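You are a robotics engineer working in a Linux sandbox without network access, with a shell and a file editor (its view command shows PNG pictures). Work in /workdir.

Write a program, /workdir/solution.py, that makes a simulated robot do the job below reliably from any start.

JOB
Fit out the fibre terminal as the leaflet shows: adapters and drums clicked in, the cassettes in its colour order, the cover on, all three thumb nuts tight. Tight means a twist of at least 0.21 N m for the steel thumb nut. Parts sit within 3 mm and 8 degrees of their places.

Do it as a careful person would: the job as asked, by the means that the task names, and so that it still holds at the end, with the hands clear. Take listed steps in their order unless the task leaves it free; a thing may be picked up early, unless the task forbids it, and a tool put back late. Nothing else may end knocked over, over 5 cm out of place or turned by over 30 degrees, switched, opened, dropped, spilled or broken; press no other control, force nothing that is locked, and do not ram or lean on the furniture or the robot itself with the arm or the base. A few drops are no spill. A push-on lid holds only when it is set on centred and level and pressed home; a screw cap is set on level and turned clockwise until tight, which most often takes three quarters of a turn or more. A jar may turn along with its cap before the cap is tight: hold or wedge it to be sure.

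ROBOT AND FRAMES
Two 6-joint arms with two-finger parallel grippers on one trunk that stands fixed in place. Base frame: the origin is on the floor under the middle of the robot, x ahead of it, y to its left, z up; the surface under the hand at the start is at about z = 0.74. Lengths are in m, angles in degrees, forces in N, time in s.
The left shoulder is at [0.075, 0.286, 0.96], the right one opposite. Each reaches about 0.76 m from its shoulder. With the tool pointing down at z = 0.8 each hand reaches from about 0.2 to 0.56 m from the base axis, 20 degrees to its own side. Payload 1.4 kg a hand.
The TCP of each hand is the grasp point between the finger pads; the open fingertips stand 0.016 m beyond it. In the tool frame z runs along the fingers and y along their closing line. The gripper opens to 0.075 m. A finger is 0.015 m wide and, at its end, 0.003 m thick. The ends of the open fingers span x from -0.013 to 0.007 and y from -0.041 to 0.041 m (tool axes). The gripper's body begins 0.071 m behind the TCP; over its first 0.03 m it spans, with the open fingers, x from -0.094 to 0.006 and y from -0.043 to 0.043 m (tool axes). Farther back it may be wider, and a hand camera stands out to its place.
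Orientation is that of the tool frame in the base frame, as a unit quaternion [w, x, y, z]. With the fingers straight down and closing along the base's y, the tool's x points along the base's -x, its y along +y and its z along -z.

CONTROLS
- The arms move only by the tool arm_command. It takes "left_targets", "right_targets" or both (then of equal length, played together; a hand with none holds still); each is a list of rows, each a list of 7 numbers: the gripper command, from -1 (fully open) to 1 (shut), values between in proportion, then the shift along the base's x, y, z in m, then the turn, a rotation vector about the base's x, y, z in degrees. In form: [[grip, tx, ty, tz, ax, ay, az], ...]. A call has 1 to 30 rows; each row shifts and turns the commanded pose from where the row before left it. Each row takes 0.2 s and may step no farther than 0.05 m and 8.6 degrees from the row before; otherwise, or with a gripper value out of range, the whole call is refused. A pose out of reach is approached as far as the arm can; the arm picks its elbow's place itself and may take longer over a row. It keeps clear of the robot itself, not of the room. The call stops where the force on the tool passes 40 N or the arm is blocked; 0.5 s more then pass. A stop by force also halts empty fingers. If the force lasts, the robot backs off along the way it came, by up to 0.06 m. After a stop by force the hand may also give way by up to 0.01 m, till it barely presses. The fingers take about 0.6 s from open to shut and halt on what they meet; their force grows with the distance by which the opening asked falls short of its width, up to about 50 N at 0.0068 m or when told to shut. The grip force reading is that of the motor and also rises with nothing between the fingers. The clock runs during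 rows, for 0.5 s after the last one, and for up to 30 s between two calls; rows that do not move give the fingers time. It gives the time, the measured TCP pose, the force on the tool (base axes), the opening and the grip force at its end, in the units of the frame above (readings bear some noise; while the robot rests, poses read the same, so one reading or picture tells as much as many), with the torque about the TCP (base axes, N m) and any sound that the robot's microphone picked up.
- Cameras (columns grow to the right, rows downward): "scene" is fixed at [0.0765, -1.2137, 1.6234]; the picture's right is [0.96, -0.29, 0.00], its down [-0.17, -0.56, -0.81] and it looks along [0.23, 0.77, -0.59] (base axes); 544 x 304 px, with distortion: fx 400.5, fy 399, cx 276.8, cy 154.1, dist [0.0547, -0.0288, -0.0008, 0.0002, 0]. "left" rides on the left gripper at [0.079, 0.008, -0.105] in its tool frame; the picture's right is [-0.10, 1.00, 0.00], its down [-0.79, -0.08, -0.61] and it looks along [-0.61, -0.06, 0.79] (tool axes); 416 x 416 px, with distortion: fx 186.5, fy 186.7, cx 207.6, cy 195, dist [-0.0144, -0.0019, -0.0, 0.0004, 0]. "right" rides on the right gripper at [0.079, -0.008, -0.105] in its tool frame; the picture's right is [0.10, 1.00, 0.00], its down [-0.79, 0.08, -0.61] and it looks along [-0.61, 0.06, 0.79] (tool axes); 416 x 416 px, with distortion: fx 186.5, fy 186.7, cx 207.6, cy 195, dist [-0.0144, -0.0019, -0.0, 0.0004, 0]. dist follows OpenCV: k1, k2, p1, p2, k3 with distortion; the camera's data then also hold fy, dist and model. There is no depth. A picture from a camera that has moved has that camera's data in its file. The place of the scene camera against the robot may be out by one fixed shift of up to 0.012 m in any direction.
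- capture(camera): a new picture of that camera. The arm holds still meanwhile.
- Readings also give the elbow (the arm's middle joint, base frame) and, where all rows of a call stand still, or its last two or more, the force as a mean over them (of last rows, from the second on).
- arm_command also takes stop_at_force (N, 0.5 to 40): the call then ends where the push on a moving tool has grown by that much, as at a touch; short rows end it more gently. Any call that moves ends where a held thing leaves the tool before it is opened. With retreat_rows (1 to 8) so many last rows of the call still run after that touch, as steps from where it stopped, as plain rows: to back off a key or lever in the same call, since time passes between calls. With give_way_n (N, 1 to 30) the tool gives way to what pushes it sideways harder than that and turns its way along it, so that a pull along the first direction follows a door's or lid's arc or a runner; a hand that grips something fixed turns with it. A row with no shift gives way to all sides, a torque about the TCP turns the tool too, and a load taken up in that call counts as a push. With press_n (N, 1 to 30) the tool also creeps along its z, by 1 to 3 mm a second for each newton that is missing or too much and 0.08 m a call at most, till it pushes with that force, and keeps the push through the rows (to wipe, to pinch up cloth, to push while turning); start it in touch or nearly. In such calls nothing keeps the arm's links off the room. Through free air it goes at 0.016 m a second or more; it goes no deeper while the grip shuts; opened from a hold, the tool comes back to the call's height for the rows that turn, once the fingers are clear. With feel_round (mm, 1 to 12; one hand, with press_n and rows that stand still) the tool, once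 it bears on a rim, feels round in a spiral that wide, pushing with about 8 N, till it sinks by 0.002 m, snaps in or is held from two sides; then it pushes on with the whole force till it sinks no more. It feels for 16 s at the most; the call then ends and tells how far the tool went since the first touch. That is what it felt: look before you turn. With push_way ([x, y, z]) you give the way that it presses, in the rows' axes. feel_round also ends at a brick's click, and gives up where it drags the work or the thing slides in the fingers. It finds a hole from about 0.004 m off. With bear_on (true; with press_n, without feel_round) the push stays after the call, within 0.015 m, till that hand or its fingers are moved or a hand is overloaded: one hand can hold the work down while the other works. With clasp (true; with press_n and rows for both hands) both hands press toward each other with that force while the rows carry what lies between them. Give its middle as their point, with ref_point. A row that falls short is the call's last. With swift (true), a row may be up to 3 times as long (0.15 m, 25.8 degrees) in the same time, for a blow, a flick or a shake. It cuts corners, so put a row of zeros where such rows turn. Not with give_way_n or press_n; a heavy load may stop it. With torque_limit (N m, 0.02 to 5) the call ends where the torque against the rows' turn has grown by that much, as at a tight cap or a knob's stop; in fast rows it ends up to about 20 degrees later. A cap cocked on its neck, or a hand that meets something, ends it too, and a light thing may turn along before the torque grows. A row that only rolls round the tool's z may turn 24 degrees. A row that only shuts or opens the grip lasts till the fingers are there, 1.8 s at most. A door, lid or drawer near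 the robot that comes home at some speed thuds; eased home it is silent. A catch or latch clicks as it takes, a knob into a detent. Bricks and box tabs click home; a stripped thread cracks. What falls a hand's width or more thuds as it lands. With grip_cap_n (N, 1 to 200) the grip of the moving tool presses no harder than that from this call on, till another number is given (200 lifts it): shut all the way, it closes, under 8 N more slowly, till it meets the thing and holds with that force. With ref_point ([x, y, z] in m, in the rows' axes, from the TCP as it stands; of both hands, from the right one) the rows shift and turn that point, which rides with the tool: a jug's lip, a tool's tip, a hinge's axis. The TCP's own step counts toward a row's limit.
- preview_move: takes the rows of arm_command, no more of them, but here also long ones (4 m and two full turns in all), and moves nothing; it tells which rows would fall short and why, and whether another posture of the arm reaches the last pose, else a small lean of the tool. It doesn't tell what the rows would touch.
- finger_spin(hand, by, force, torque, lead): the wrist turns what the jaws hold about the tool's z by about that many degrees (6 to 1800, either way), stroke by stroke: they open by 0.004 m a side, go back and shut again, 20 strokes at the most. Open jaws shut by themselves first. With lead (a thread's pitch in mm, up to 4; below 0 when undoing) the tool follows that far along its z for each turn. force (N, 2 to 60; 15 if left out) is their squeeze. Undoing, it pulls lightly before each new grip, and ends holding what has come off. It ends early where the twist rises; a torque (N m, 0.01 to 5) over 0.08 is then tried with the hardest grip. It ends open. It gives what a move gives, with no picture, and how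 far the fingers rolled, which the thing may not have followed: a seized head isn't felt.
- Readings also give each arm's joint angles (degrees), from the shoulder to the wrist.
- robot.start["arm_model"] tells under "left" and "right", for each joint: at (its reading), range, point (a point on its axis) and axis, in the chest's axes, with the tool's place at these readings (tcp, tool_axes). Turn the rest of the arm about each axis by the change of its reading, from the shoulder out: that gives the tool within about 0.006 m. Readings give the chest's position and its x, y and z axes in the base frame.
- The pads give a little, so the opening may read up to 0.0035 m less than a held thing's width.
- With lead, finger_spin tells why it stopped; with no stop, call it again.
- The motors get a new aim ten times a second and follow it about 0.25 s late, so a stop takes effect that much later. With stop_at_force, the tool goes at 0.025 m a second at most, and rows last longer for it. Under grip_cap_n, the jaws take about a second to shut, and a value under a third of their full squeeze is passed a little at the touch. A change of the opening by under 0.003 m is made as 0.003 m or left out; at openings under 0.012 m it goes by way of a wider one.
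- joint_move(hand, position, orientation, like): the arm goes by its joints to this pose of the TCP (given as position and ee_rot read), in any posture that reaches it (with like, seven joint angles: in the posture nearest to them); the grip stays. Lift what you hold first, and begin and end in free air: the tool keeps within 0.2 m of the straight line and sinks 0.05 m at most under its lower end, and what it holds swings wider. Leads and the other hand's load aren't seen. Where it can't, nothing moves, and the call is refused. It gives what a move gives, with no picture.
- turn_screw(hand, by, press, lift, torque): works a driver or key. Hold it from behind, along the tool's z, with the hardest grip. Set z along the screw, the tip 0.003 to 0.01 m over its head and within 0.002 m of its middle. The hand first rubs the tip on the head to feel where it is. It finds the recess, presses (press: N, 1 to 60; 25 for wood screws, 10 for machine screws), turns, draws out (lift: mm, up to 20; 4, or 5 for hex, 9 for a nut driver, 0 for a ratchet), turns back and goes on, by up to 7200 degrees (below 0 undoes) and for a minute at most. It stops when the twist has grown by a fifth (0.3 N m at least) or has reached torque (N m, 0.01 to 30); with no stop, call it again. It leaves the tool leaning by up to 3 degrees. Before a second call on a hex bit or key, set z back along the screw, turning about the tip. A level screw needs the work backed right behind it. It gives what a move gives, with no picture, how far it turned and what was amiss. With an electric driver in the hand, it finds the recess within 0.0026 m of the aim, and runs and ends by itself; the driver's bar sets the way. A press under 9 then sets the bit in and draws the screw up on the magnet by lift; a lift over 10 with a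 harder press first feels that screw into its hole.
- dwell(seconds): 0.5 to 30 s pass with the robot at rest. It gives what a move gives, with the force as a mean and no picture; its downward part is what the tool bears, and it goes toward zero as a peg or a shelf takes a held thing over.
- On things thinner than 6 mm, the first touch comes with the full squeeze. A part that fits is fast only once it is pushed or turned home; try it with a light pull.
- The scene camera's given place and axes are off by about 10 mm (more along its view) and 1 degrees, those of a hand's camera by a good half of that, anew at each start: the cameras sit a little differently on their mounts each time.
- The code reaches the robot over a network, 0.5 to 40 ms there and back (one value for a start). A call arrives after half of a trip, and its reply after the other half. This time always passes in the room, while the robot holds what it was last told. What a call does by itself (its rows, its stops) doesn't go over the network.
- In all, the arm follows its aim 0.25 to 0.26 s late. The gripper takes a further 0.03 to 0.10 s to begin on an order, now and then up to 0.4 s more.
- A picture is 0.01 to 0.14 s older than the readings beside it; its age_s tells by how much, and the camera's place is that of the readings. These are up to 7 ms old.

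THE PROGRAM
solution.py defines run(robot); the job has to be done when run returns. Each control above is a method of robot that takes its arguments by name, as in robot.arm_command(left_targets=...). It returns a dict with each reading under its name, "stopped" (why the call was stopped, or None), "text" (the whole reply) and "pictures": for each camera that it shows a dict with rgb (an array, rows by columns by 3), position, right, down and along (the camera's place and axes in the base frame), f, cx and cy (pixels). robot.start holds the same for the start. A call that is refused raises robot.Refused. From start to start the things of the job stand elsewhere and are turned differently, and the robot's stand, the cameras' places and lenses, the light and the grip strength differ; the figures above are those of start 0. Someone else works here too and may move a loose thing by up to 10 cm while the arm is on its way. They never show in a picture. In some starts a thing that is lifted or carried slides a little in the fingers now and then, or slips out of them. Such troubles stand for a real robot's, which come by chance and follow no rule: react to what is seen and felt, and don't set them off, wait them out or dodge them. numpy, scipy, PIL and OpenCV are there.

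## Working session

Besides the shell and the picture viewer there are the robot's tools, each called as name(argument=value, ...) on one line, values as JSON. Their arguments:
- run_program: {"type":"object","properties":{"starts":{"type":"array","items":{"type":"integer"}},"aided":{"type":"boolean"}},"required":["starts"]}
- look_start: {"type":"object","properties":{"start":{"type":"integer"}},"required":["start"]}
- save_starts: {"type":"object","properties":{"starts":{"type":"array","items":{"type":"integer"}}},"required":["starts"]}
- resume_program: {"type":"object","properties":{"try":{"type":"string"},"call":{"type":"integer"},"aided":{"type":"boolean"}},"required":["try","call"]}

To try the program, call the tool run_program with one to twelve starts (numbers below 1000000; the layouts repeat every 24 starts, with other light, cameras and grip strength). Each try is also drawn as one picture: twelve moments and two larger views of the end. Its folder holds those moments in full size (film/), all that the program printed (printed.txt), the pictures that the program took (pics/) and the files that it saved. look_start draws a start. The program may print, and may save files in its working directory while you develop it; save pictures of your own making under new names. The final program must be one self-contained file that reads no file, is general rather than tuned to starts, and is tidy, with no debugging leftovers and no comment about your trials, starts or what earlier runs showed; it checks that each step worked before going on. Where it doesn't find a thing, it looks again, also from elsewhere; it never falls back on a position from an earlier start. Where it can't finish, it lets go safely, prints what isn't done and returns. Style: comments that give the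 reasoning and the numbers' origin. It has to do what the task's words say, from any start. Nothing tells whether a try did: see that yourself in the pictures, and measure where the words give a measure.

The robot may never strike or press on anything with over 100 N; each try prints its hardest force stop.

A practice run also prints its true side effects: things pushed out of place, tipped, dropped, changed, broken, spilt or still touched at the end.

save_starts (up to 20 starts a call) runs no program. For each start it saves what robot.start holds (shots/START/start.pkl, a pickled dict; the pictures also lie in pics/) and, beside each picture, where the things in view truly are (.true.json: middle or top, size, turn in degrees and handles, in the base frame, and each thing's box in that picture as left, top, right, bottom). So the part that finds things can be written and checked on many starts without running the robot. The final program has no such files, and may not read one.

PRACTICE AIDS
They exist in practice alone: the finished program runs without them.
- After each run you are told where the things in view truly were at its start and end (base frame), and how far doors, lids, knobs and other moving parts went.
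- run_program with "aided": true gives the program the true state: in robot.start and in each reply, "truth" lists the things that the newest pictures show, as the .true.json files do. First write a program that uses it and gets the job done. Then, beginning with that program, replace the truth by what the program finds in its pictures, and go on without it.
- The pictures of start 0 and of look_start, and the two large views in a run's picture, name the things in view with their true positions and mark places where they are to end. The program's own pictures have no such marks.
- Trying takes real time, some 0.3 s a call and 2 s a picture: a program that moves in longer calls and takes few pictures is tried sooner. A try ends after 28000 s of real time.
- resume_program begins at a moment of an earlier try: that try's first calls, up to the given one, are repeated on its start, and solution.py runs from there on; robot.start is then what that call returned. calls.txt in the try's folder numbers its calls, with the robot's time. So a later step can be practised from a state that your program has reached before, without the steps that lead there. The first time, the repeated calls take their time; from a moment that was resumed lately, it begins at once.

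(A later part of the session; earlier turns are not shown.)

View /workdir/v/a.png

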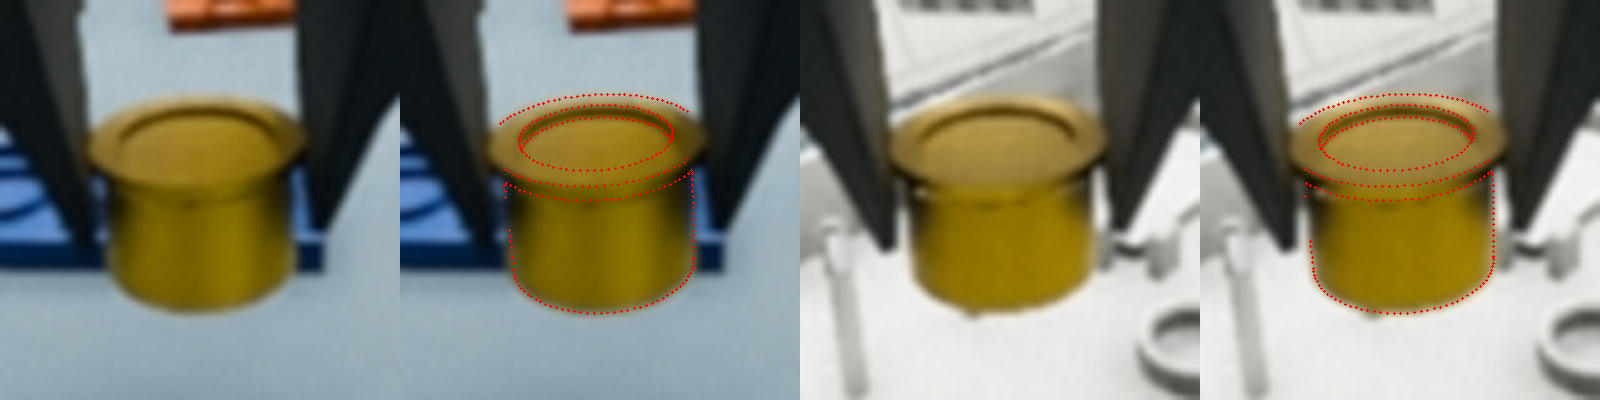

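```bash
cd /workdir; wc -l src/*; cat build; ls dev | head -100
```

```text
   193 src/a_base.py
   104 src/b_shapes.py
   240 src/c_parts.py
   329 src/d_vision.py
   237 src/e_arm.py
   359 src/f_bench.py
   521 src/g_hands.py
   495 src/h_plan.py
  2478 total
#!/bin/bash
# dev/lib.py: all parts with the debug lines; final.py: without them
cd /workdir; (echo "import sys; sys.path.insert(0,'/workdir/dev'); from devtools import DEV"; cat src/[a-z]_*.py) > dev/lib.py
cat src/[a-z]_*.py | grep -v '#dbg' > final.py
__pycache__
ba.py
ba2.py
body.pkl
cal.pkl
cl
cm.py
col.pkl
devtools.py
drops.pkl
e1.py
e2.py
e3.py
e4.py
e5.py
e6.py
e7.py
e8.py
e9.py
ed.py
ex.py
geo.py
grips018.pkl
gs.py
gs2.py
h0.pkl
h1.pkl
h2_0.pkl
h2_1.pkl
k2.py
kin.py
lab.pkl
lg
lib.py
ls.py
m1.out
mock.py
mounts.pkl
mv.py
o1.txt
o2.txt
rv.py
sm
stock_1.bak
stock_1.pkl
stock_96.bak
stock_96.pkl
stock_all.pkl
sv.py
sv007.pkl
t1.py
t10.py
t11.py
t12.py
t13.py
t14.py
t15.py
t16.py
t17.py
t18.py
t19.py
t2.py
t20.py
t21.py
t22.py
t23.py
t24.py
t25.py
t26.py
t27.py
t28.py
t29.out
t29.py
t29b.py
t3.py
t30.py
t31.py
t32.py
t33.py
t34.py
t35.py
t36.py
t37.py
t38.py
t39.py
t4.py
t40.py
t41.py
t42.py
t43.py
t44.py
t45.py
t46.py
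t47.py
t48.py
t5.py
t6.py
t7.py
t8.py
t9.py
```

```bash
cd /workdir; cat src/a_base* src/b_shapes*
```

```text
"""Fit out the fibre terminal in the order of its leaflet.

The arms are soft and their readings are several degrees off, so every part is
measured with a hand camera against the fingers and against the housing, by
fitting the edges of a small solid model. The last millimetre is left to the
arm's own give. Where a seat or a part is out of comfortable reach, the
housing or the part is first slid or passed to a better place.

Lengths are in mm and angles in radians unless a name or a table says degrees.
Axes are those of the robot's base, with z counted from the table top.
"""
import contextlib
import functools
import itertools
from collections import Counter, defaultdict, namedtuple

import cv2
import numpy as np
from scipy.optimize import least_squares
from scipy.sparse import csgraph, csr_matrix
from scipy.spatial.transform import Rotation

TABLE = np.array([0.0, 0.0, 740.0])  # the table top in the base frame
DEG = np.pi / 180
UP = np.array([0.0, 0.0, 1.0])


class Trouble(Exception):
    """A step did not work out; the caller may look again and retry."""


class Stopped(Trouble):
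    """The robot has ended a move early."""


# ---------------------------------------------------------------- geometry

def rot(axis, angle):
    """Turn about x, y or z (0, 1, 2); angle may be an array."""
    angle = np.asarray(angle, float)
    i, j = (axis + 1) % 3, (axis + 2) % 3
    R = np.zeros(angle.shape + (3, 3))
    R[..., axis, axis] = 1
    R[..., i, i] = R[..., j, j] = np.cos(angle)
    R[..., j, i] = np.sin(angle)
    R[..., i, j] = -np.sin(angle)
    return R


def rot_by(vector):
    return cv2.Rodrigues(np.asarray(vector, float))[0]


def rot_vector(R):
    return Rotation.from_matrix(R).as_rotvec()


def frame(p=(0, 0, 0), R=np.eye(3)):
    """Pose matrix, or a stack of them."""
    p = np.asarray(p, float)
    T = np.zeros(np.broadcast_shapes(p.shape[:-1], R.shape[:-2]) + (4, 4))
    T[..., :3, :3], T[..., :3, 3], T[..., 3, 3] = R, p, 1
    return T


def flat(x, y, yaw=0.0, z=0.0):
    """Pose of an upright thing."""
    return frame(np.stack(np.broadcast_arrays(x, y, z), -1), rot(2, yaw))


def yaw_of(T):
    return np.arctan2(T[..., 1, 0], T[..., 0, 0])


def levelled(T, z=0.0):
    return flat(T[0, 3], T[1, 3], yaw_of(T), z)


def inverse(T):
    R = np.swapaxes(T[..., :3, :3], -1, -2)
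    return frame(-(R @ T[..., :3, 3:])[..., 0], R)


def apply(T, points):
    """Carry points by a pose, or a list of points by each of many poses."""
    shift = T[:3, 3] if T.ndim == 2 else T[..., None, :3, 3]
    return np.asarray(points) @ np.swapaxes(T[..., :3, :3], -1, -2) + shift


def moved(T, shift):
    return frame(T[..., :3, 3] + shift, T[..., :3, :3])


def raised(T, height):
    return moved(T, height * UP)


def nudged(T, step):
    """T after a shift and a turn (six numbers) in its own axes."""
    return T @ frame(step[:3], rot_by(step[3:]))


def step_to(A, B):
    """The step for which nudged(A, step) is B."""
    D = inverse(A) @ B
    return np.r_[D[:3, 3], rot_vector(D[:3, :3])]


def between(A, B, share):
    return nudged(A, share * step_to(A, B))


def apart(A, B):
    """Distance of two poses in plan view."""
    return np.hypot(A[..., 0, 3] - B[..., 0, 3], A[..., 1, 3] - B[..., 1, 3])


def wrapped(angle, period=2 * np.pi):
    return (angle + period / 2) % period - period / 2


def span(half, step):
    n = int(round(half / step))
    return np.arange(-n, n + 1) * step


def mesh(*axes):
    return [a.ravel() for a in np.meshgrid(*axes, indexing="ij")]


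def around(pose, shifts, turns):
    """The pose shifted along x and y and turned about its vertical, in all combinations."""
    x, y, yaw = mesh(shifts, shifts, np.multiply(turns, DEG))
    return moved(flat(x, y, yaw) @ frame(R=pose[:3, :3]), pose[:3, 3])


def circle(count):
    """Level unit vectors all round."""
    return rot(2, np.arange(count) * 2 * np.pi / count)[..., 0]


# -------------------------------------------------------------- kinematics

# Link offsets and ranges of robot.start["arm_model"], restated with all joints
# at zero when the arm points straight up and with the right arm's senses.
SHOULDERS = {"left": np.array([60.0, 300, 220]), "right": np.array([60.0, -300, 220])}
AXES = (2, 1, 1, 1, 0, 2)
LINKS = np.array([[0, 0, 0], [20, 0, 0], [0, 0, 264], [-60, 0, 245], [0, 0, 74], [0, 0, 0]])
WRIST_TO_TCP = np.array([44, 0, 166.3])
UPPER_ARM, FOREARM, STRAIGHT_ELBOW = 264, np.hypot(60, 245), np.arctan2(60, 245)
RANGES = np.array([[-148, 148], [-88, 118], [2, 175], [-88, 88], [-88, 88], [-118, 118]]) * DEG


def forward(shoulder, q):
    """Tool pose at joint angles q, and its Jacobian (shift rows, then turn rows)."""
    R, p, axes, pivots = np.eye(3), shoulder, [], []
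    for angle, axis, link in zip(q, AXES, LINKS):
        p = p + R @ link
        axes.append(R[:, axis])
        pivots.append(p)
        R = R @ rot(axis, angle)
    p = p + R @ WRIST_TO_TCP
    return frame(p, R), np.vstack([np.cross(axes, p - np.array(pivots)).T, np.transpose(axes)])


def backward(shoulder, T, least_bend=0.0):
    """Joint angles (elbow up) for tool poses, and by how much the arm is too short.

    Out of reach, the wrist stays on the line from the shoulder to its place.
    """
    R = T[..., :3, :3]
    wrist = T[..., :3, 3] - R @ WRIST_TO_TCP - shoulder
    swing = np.arctan2(wrist[..., 1], wrist[..., 0])
    M = rot(2, -swing) @ R
    pitch = np.arctan2(M[..., 0, 2], M[..., 2, 2]) % (2 * np.pi)
    out = np.hypot(wrist[..., 0], wrist[..., 1]) - LINKS[1, 0] - LINKS[4, 2] * np.sin(pitch)
    up = wrist[..., 2] - LINKS[4, 2] * np.cos(pitch)
    cosine = (out ** 2 + up ** 2 - UPPER_ARM ** 2 - FOREARM ** 2) / (2 * UPPER_ARM * FOREARM)
    bend = np.maximum(np.arccos(np.clip(cosine, -1, 1)), least_bend)
    lift = np.arctan2(out, up) - np.arctan2(FOREARM * np.sin(bend), UPPER_ARM + FOREARM * np.cos(bend))
    elbow = bend + STRAIGHT_ELBOW
    q = np.stack([swing, lift, elbow, pitch - lift - elbow, -np.arcsin(np.clip(M[..., 1, 2], -1, 1)),
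                  np.arctan2(M[..., 1, 0], M[..., 1, 1])], -1)
    return q, np.hypot(out, up) - UPPER_ARM - FOREARM


def pointing(yaw, tilt, roll=0.0):
    """Tool axes with the fingers down, then tipped by tilt towards the heading yaw.

    Without roll the jaws close level and across that heading, and the camera is
    on the side that the fingers point away from.
    """
    return rot(2, yaw) @ rot(1, -np.asarray(tilt)) @ rot(2, roll) @ np.diag([-1.0, 1, -1])


# ------------------------------------------------------------------ shapes

class Shape:
    """A solid of boxes (x0, x1, y0, y1, z0, z1) and upright tubes (x, y, outer radius,
    inner radius, z0, z1), with painted lines (start, end) and points along its edges."""

    def __init__(self, boxes=(), tubes=(), lines=(), spacing=1.5):
        self.boxes = np.sort(np.array(boxes, float).reshape(-1, 3, 2), 2)
        self.tubes = np.array(tubes, float).reshape(-1, 6)
        self.lines = np.array(lines, float).reshape(-1, 2, 3)
        self.spacing = spacing
        runs = []
        for box, axis in itertools.product(self.boxes, range(3)):
            for corner in itertools.product(*[b[:1] if i == axis else b for i, b in enumerate(box)]):
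                runs.append(self._run(corner, corner + np.ptp(box[axis]) * np.eye(3)[axis]))
        for x, y, outer, inner, z0, z1 in self.tubes:
            for r, z in itertools.product([r for r in (outer, inner) if r], (z0, z1)):
                a = np.linspace(0, 2 * np.pi, max(8, int(2 * np.pi * r / spacing)), endpoint=False)
                c, s = np.cos(a), np.sin(a)
                runs.append(np.c_[x + r * c, y + r * s, 0 * a + z, -s, c, 0 * a])
        runs = [r[self._is_corner(r)] for r in runs]
        self.runs = runs + [self._run(*ends) for ends in self.lines]
        points = np.vstack(self.runs)[:, :3]
        self.low, self.high = points.min(0), points.max(0)
        self.radius = np.hypot(points[:, 0], points[:, 1]).max()

    def _run(self, a, b):
        """Rows of (point, direction) along a straight edge."""
        a, way = np.array(a), np.subtract(b, a)
        length = np.linalg.norm(way)
        n = max(2, round(length / self.spacing))
        return np.c_[a + np.outer((np.arange(n) + 0.5) / n, way), np.tile(way / length, (n, 1))]

    def _is_corner(self, run):
        """An edge shows where one or three of the four quarters round it are solid."""
        u = np.where(abs(run[:, 5:]) > 0.9, [1.0, 0, 0], UP)
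        v = np.cross(run[:, 3:], u)
        solid = sum(self.distance(run[:, :3] + a * u + b * v) < 0 for a in (-0.2, 0.2) for b in (-0.2, 0.2))
        return solid % 2 == 1

    def distance(self, points):
        """How far points lie outside the solid (inside: below zero)."""
        p = points[..., None, :]
        nearest = np.full(points.shape[:-1], np.inf)
        if len(self.boxes):
            gaps = np.maximum(self.boxes[..., 0] - p, p - self.boxes[..., 1])
            outside = np.sqrt((np.maximum(gaps, 0) ** 2).sum(-1))
            nearest = (outside + np.minimum(gaps.max(-1), 0)).min(-1)
        if len(self.tubes):
            x, y, outer, inner, z0, z1 = self.tubes.T
            r = np.hypot(p[..., 0] - x, p[..., 1] - y)
            a = np.maximum(r - outer, np.where(inner > 0, inner - r, -np.inf))
            b = np.maximum(z0 - p[..., 2], p[..., 2] - z1)
            outside = np.hypot(np.maximum(a, 0), np.maximum(b, 0))
            nearest = np.minimum(nearest, (outside + np.minimum(np.maximum(a, b), 0)).min(-1))
        return nearest

    def hides(self, eye, points, grow=-0.1):
        """Which points the solid, grown by so much, hides from the eye."""
        way = points - eye
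        way = np.where(abs(way) < 1e-6, 1e-6, way)
        a = (self.boxes[..., 0] - grow - eye) / way[:, None]
        b = (self.boxes[..., 1] + grow - eye) / way[:, None]
        hidden = (np.maximum(np.minimum(a, b).max(2), 0) < np.minimum(np.maximum(a, b).min(2), 1)).any(1)
        _, _, outer, inner, z0, z1 = self.tubes.T
        off = eye[:2] - self.tubes[:, :2]
        A, B, C = (way[:, :2] ** 2).sum(1)[:, None], way[:, :2] @ off.T, (off ** 2).sum(1)
        root = np.sqrt(np.maximum(B * B - A * (C - (outer + grow) ** 2), 0))
        a, b = (z0 - grow - eye[2]) / way[:, 2:], (z1 + grow - eye[2]) / way[:, 2:]
        enter = np.maximum(np.maximum((-B - root) / A, np.minimum(a, b)), 0)
        leave = np.minimum(np.minimum((-B + root) / A, np.maximum(a, b)), 1)
        widest = np.maximum(C + 2 * B * enter + A * enter ** 2, C + 2 * B * leave + A * leave ** 2)
        bore = np.where(inner > 0, np.maximum(inner - grow, 0), 0)
        return hidden | ((enter < leave) & (widest > bore ** 2)).any(1)

    def edges(self, eye):
        """Points, directions and run numbers of the edges and outlines that the eye sees."""
        runs = list(self.runs)
        for x, y, r, _, z0, z1 in self.tubes:
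            towards = np.arctan2(eye[1] - y, eye[0] - x)
            aside = np.arccos(min(1, r / np.hypot(eye[0] - x, eye[1] - y)))
            for a in (towards - aside, towards + aside):
                foot = np.array([x + r * np.cos(a), y + r * np.sin(a), 0])
                runs.append(self._run(foot + z0 * UP, foot + z1 * UP))
        rows = np.vstack(runs)
        number = np.repeat(np.arange(len(runs)), [len(r) for r in runs])
        seen = ~self.hides(eye, rows[:, :3])
        return rows[seen, :3], rows[seen, 3:], number[seen]


def mirrored(box, x=True, y=True):
    """A box and its mirror images across x = 0 and y = 0."""
    return [np.multiply(box, [a, a, b, b, 1, 1]) for a in (1, -1)[:1 + x] for b in (1, -1)[:1 + y]]


def shifted(boxes, x, y):
    return [np.add(box, [x, x, y, y, 0, 0]) for box in boxes]


def rectangle(x, y, z):
    corners = [(-x, -y, z), (x, -y, z), (x, y, z), (-x, y, z)]
    return list(zip(corners, corners[1:] + corners[:1]))
```

```bash
cd /workdir; cat src/c_parts*
```

```text
# All sizes below were measured in close pictures of the hand cameras. A part's
# origin is the middle of its underside, with x along its longer side.

SLOTS = [(-75.8, 6.7)] + [(-44.3 + 37.9 * i, 13.2) for i in range(4)]  # middle, half width
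RAIL_Y, STACK, CRADLE, MIDDLE_ROW, POST_X, NOTCHES = -55, (-55, 47), (62, 47), -8, 113, (-70, 0, 70)
HALF_X, HALF_Y, WALL, RIM, FLOOR = 130, 105, 3.4, 32.8, 3.1
LID = 33.6  # the cover's top, over its own rim
HANDLE = (-34.5, 34.5, -6.7, 6.7, LID, 57.3)
FINGERTIPS = np.array([[-6.5, 0, 16], [6.5, 0, 16]])  # the ends of a finger's edge, in tool axes


def housing_solids():
    """Boxes and tubes of the housing without its floor; -y is the notched front."""
    inner_x, inner_y = HALF_X - WALL, HALF_Y - WALL
    boxes = mirrored((inner_x, HALF_X, -HALF_Y, HALF_Y, FLOOR, RIM), y=False)
    boxes += [(-inner_x, inner_x, inner_y, HALF_Y, FLOOR, RIM), (-inner_x, inner_x, -HALF_Y, -inner_y, FLOOR, 11)]
    ends = [-inner_x] + [x + side for x in NOTCHES for side in (-11, 11)] + [inner_x]
    boxes += [(a, b, -HALF_Y, -inner_y, 11, RIM) for a, b in zip(ends[::2], ends[1::2])]
    rail = [(-94, 94, -8, 8, FLOOR, 17)]
    ends = [-94] + [x + side * half for x, half in SLOTS for side in (-1, 1)] + [94]
    for a, b in zip(ends[::2], ends[1::2]):
        rail += mirrored((a, b, 1.7, 8, 17, 24), x=False)
    cradle = [(-36, 36, -20, 20, FLOOR, 9)] + mirrored((40.4, 44.8, -16, 16, FLOOR, 15.5), y=False)
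    cradle += mirrored((30, 40, 25.3, 30, FLOOR, 15.7))
    tubes = [(*STACK, 2.7, 0, FLOOR, 46.6), (0, MIDDLE_ROW, 14.6, 11.6, FLOOR, 9)]
    for side in (-1, 1):
        tubes += [(STACK[0] + side * 38, STACK[1], 2.7, 0, FLOOR, 42.8), (side * 62, MIDDLE_ROW, 4.8, 0, FLOOR, 18.5),
                  (side * POST_X, 0, 8, 0, FLOOR, 63), (side * POST_X, 0, 2.7, 0, 63, 74)]
    return boxes + shifted(rail, 0, RAIL_Y) + shifted(cradle, *CRADLE), tubes


def adapter_shape(half, caps):
    boxes = [(-half, half, -13.7, 13.7, 0, 9)] + mirrored((half, half + 4.7, -1.5, 1.5, 0, 9), y=False)
    for x in caps:
        boxes += mirrored((x - 4.4, x + 4.4, 13.7, 18.9, 1, 8), x=False)
    return Shape(boxes, lines=[((-half, y, 9), (half, y, 9)) for y in (-4.25, 4.25)], spacing=1)


def cassette_shape():
    boxes = [(-50, 50, -28, 28, 0, 4)] + mirrored((-50, 50, 25.1, 28, 4, 9), x=False)
    boxes += mirrored((47.1, 50, -25.1, 25.1, 4, 9), y=False)
    return Shape(boxes, [(0, 0, 9.2, 3.7, 4, 8.5)] + [(x, 0, 12.5, 11.1, 4, 7.5) for x in (-29, 29)])


def grommet_shape():
    return Shape([(-10.6, 10.6, -2.1, 2.1, 0, 22)] + mirrored((-14.2, 14.2, 2.1, 7.5, 0, 22), x=False), spacing=1)


def cover_lines():
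    """The cover is clear, so its edges are drawn as lines that nothing of it hides."""
    label = np.array(rectangle(30, 8, LID + 0.3))
    return np.array([*rectangle(HALF_X - 0.8, HALF_Y - 0.8, LID), *label + [0, 87.4, 0], *label - [0, 87.4, 0]])


def housing_shape():
    boxes, tubes = housing_solids()
    return Shape([(-HALF_X, HALF_X, -HALF_Y, HALF_Y, 0, FLOOR), *boxes], tubes, spacing=2.5)


def patch(xs, ys, z):
    return np.transpose(mesh(xs, ys, [z]))


def disc(radius, z):
    return np.vstack([[0, 0, 0], circle(8) * radius / 2, circle(8) * radius]) + z * UP


# Degrees about the jaws' closing line. At 52 the camera would be as low as the fingertips.
TILTS = (-8, 0, 8, 16, 22, 28, 35, 42, 49)


class Hold:
    """A way to hold a part: across width, with the fingers ending tip above its underside.

    It has one tool pose (in the part's axes) for each heading that the part's symmetry
    makes alike. A rough hold is off the middle, or steep, and only serves to fetch the part.
    """

    def __init__(self, width, tip, tilt, headings, at=(0, 0), turn=0, rough=False):
        self.width, self.tip, self.tilt, self.turn = width, tip, tilt, turn
        self.rough = rough or tilt > 35
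        R = pointing(0, tilt * DEG)
        # The middle of the pads' ends comes over the place, their lowest corner to tip.
        position = -R @ [0, 0, 11]
        position[2] = tip - (FINGERTIPS @ R.T)[:, 2].min()
        self.headings = np.multiply(headings, DEG)
        self.pose = flat(*at, turn * DEG) @ frame(position, R)
        self.poses = flat(0, 0, self.headings) @ self.pose


class Kind:
    """A sort of thing. Its marks are points of known colour, the most telling first. Each of
    its grasps is (width, tip, place, turn), the first being the one by which it is fitted.
    Shut fingertips press it home at its button, and draw it along by one of its handles."""

    def __init__(self, name, count, shape, marks=(), grasps=(), hull=None, button=None, handles=None):
        self.name, self.count, self.shape, self.marks = name, count, shape, marks
        self.round = not len(shape.boxes)
        self.height, self.radius = shape.high[2], shape.radius
        self.button = np.array(button or (0, 0, self.height))
        self.handles = np.array(handles or [self.button])
        self.hull = hull or (shape if self.round else Shape([np.c_[shape.low, shape.high]], spacing=20))
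        self.corners = np.array(list(itertools.product(*np.c_[shape.low, shape.high])))
        self.half = shape.high[:2]
        sides = [np.linspace(a, b, int(np.linalg.norm(np.subtract(b, a)) / 12) + 2) for a, b in rectangle(*self.half, 0)]
        self.outline = circle(12) * self.radius if self.round else np.vstack(sides)
        headings = range(0, 360, 15 if self.round else 180)
        self.holds = [Hold(width, tip, tilt, headings, *place, rough=i > 0)
                      for i, (width, tip, *place) in enumerate(grasps) for tilt in TILTS]

    def beyond(self, poses, points):
        """How far, in plan view, points lie outside the footprint at each pose."""
        local = abs(apply(inverse(poses), points)[..., :2])
        if self.round:
            return np.linalg.norm(local, axis=-1) - self.radius
        x, y = np.moveaxis(local - self.half, -1, 0)
        return np.hypot(np.maximum(x, 0), np.maximum(y, 0)) + np.minimum(np.maximum(x, y), 0)


def adapter(colour, count, half, caps):
    marks = [(colour, patch(span(half - 2, 2.2), (-11, -8, 8, 11), 9)), ("pale", patch(span(half - 2, 2.2), [0], 9)),
             ("black", patch(caps, (-16.5, 16.5), 8))]
    return Kind(colour + " adapter", count, adapter_shape(half, caps), marks, [(38, 0)])


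def housing():
    """It is slid by a wall: at the corners' sides, the middles, and between the notches."""
    kind = Kind("housing", 1, housing_shape(), hull=Shape(*housing_solids(), spacing=20))
    places = [((x, HALF_Y - WALL / 2), 0) for x in (-100, -35, 35, 100)] + [((HALF_X - WALL / 2, y), 90) for y in (-65, 65)]
    kind.holds = [Hold(WALL, 16, tilt, (0, 180), at, turn + flip)
                  for at, turn in places for flip in (0, 180) for tilt in (0, 16, 28)]
    return kind


HOUSING = housing()
SINGLE, TWIN = adapter("blue", 1, 6.4, [0]), adapter("green", 4, 12.9, [-6.4, 6.4])
SPLITTER = Kind("splitter", 1, Shape([(-40, 40, -25, 25, 0, 12)], lines=rectangle(32, 10.9, 12)),
                [("pale", patch(span(29, 9.7), (-8.5, 8.5), 12)), ("black", patch(span(36, 12), (-21, -16, 16, 21), 12))],
                [(50, 0), (50, 0, (-25, 0))], handles=[(-28, 0, 12), (28, 0, 12)])
CASSETTES = [Kind(colour + " cassette", 1, cassette_shape(), [(colour, patch(span(47, 15.7), span(25, 12.5), 7))],
                  [(56, 0), (56, 0, (-35, 0))], button=(20, 18, 4), handles=[(-29, 0, 4), (29, 0, 4)])
             for colour in ("blue", "orange", "green", "brown")]  # from the bottom up, as in the leaflet
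NUT = Kind("thumb nut", 3, Shape(tubes=[(0, 0, 7, 0, 0, 5.2), (0, 0, 14, 0, 5.2, 13.5), (0, 0, 13, 0, 14.6, 15)], spacing=1),
           [("steel", disc(11, 15))], [(28, 3)], hull=Shape(tubes=[(0, 0, 14, 0, 0, 15)]))
CAPSULE = Kind("capsule", 1, Shape(tubes=[(0, 0, 10.55, 0, 1.1, 24.4), (0, 0, 10.85, 0, 24.4, 28.9), (0, 0, 9.45, 0, 29.6, 30)], spacing=1),
               [("orange", disc(8, 30))], [(22, 12)], hull=Shape(tubes=[(0, 0, 11, 0, 0, 30)]))
DRUM = Kind("drum", 2, Shape(tubes=[(0, 0, 14.5, 0, 0, 19.9), (0, 0, 16.25, 11.6, 19.9, 22.1)], spacing=1),
            [("yellow", disc(14, 22))], [(32, 7), (32, 13)])
GROMMET = Kind("grommet", 3, grommet_shape(), [("black", np.transpose(mesh(span(12, 6), (-5, 5), (2, 20))))],
               [(15, 6), (15, 12, (-8, 0)), (29, 12, (0, 0), 90)])
COVER = Kind("cover", 1, Shape([HANDLE], lines=[*cover_lines(), *rectangle(HALF_X, HALF_Y, 0)], spacing=2),
             [("yellow", patch(span(27, 6.75), (83, 92), LID)), ("yellow", patch(span(27, 6.75), (-83, -92), LID)),
              ("pale", patch(span(30, 10), (-3, 3), 57))],
             [(14, LID + 3)], hull=Shape([(-HALF_X, HALF_X, -HALF_Y, HALF_Y, 0, LID), HANDLE], spacing=15),
             handles=[(0, -80, LID), (0, 80, LID), (-90, 0, LID), (90, 0, LID)])
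BY_HANDLE = [Hold(14, RIM + LID + 4, tilt, (0, 180)) for tilt in TILTS]  # holds on the closed housing
KINDS = [COVER, SPLITTER, *CASSETTES, TWIN, SINGLE, DRUM, CAPSULE, GROMMET, NUT]

# What stays put: the strip that the adapters lie on, the leaflet on its easel (which leans
# back by 25 degrees from its front, -y), and the beam that carries the arms.
STRIP = Kind("strip", 1, Shape([(-130, 130, -7, 7, 0, 8)], spacing=2), [("black", patch(span(126, 6), (-4, 4), 8))])
EASEL = Shape([(-225, 225, 0.36 * z - 85, 85, z, z + 40) for z in range(0, 320, 40)], spacing=200)
LEAFLET = Kind("leaflet", 1, EASEL, hull=EASEL)
TRUNK = Kind("trunk", 1, Shape([(-135, 135, -380, 380, 0, 165)], spacing=200))


class Seat:
    """Where a part belongs in the housing. Its underside meets the guides at the height
    entry. It is pressed home with push (N), or, without one, till it clicks."""

    def __init__(self, name, kind, x, y, z, entry, push=None):
        self.name, self.kind, self.pose, self.push = name, kind, frame([x, y, z]), push
        self.depth = entry - z
        self.thing, self.fast = None, False
        self.turns = 6.6  # that a nut may still need


def leaflet_steps():
    """The seats of steps 2 to 10 of the leaflet; within each list the order is free."""
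    sides = (("left", -1), ("right", 1))
    return [
        [Seat(f"adapter {i + 1}", TWIN if i else SINGLE, x, RAIL_Y, 17, 24) for i, (x, _) in enumerate(SLOTS)],
        [Seat("splitter", SPLITTER, *CRADLE, 9, 16, 10)],
        *[[Seat(kind.name, kind, *STACK, FLOOR + 9 * i, 46, 6)] for i, kind in enumerate(CASSETTES)],
        [Seat("stack nut", NUT, *STACK, FLOOR + 36, 46.6, 4)],
        [Seat("capsule", CAPSULE, 0, MIDDLE_ROW, FLOOR, 9, 8)]
        + [Seat(f"{name} drum", DRUM, 62 * side, MIDDLE_ROW, FLOOR, 18.5) for name, side in sides],
        [Seat(f"grommet {i + 1}", GROMMET, x, WALL / 2 - HALF_Y, 11, RIM, 12) for i, x in enumerate(NOTCHES)],
        [Seat("cover", COVER, 0, 0, RIM, 44, 14)],
        [Seat(f"{name} cover nut", NUT, POST_X * side, 0, RIM + LID, 74, 4) for name, side in sides],
    ]


@functools.cache
def assembly(*seats):
    """The housing with the parts of these seats, as one shape."""
    parts = [(HOUSING.shape, np.zeros(3))] + [(seat.kind.shape, seat.pose[:3, 3]) for seat in seats]
    return Shape(np.vstack([shape.boxes + place[:, None] for shape, place in parts]),
                 np.vstack([shape.tubes + (x, y, 0, 0, z, z) for shape, (x, y, z) in parts]),
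                 np.vstack([shape.lines + place for shape, place in parts]), spacing=2.5)


# The hand, in tool axes. At these depths z a finger runs from its front face back
# to the given x and is so thick; measured in pictures of one hand by the other.
FINGER_Z = np.array([16, 6, -5, -12, -22, -31, -44, -52])
FINGER_BACK = np.array([-6.5, -16, -27, -35, -47, -62, -96, -96])
FINGER_THICK = np.array([2.8, 4.5, 6.4, 7.6, 11.7, 15.5, 21.5, 24])
FINGER_FRONT = 6.8
BODY = [(-96, 10, -48, 48, -101, -62), (-76, -12, -32, 32, -170, -101)]
# The outline of a finger as its own camera sees it: x, y beyond half the opening, z.
FINGER_OUTLINE = np.array([(-39.9, 1.9, -23), (-22.8, 0.5, -5), (-5.5, 0.3, 16), (6.5, 0.3, 16),
                           (6.5, 2.8, 16), (7, 7.4, -11.5), (7.1, 11.7, -22), (7, 19.4, -40)])
TIP = frame([0, 0, 16])


def hand_pieces(opening):
    """Corner points of convex pieces that together make up the hand."""
    pieces = [list(itertools.product(*np.reshape(box, (3, 2)))) for box in BODY]
    for side in (-1, 1):
        levels = [[(x, side * (opening / 2 + y), z) for x in (FINGER_FRONT, back) for y in (0, thick)]
                  for z, back, thick in zip(FINGER_Z, FINGER_BACK, FINGER_THICK)]
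        levels.append([(x, y, -70) for x, y, _ in levels[-1]])
        pieces += [lower + upper for lower, upper in zip(levels, levels[1:])]
    return np.array(pieces, float)


def hand_points(opening, mount):
    """Points over the hand's surface, closest together near the fingertips."""
    points = []
    for z in (16, 12, 7, 1, -6, -14, -23, -33, -44, -54):
        back, thick = (np.interp(-z, -FINGER_Z, table) for table in (FINGER_BACK, FINGER_THICK))
        for x in np.linspace(back, FINGER_FRONT, int((FINGER_FRONT - back) / (6 - z / 8)) + 2):
            points += [(x, side * (opening / 2 + y), z) for side in (-1, 1) for y in (0, thick)]
    for box in BODY:
        points += itertools.product(np.linspace(*box[:2], 5), np.linspace(*box[2:4], 5), box[5:])
    # The camera is a 20 mm cube just behind its lens, on a stick from the motor.
    cube = apply(mount, list(itertools.product((-11, 0, 11), (-11, 0, 11), (-22, 0))))
    return np.vstack([points, cube, np.linspace((-12, 0, -120), cube.mean(0), 6)])
```

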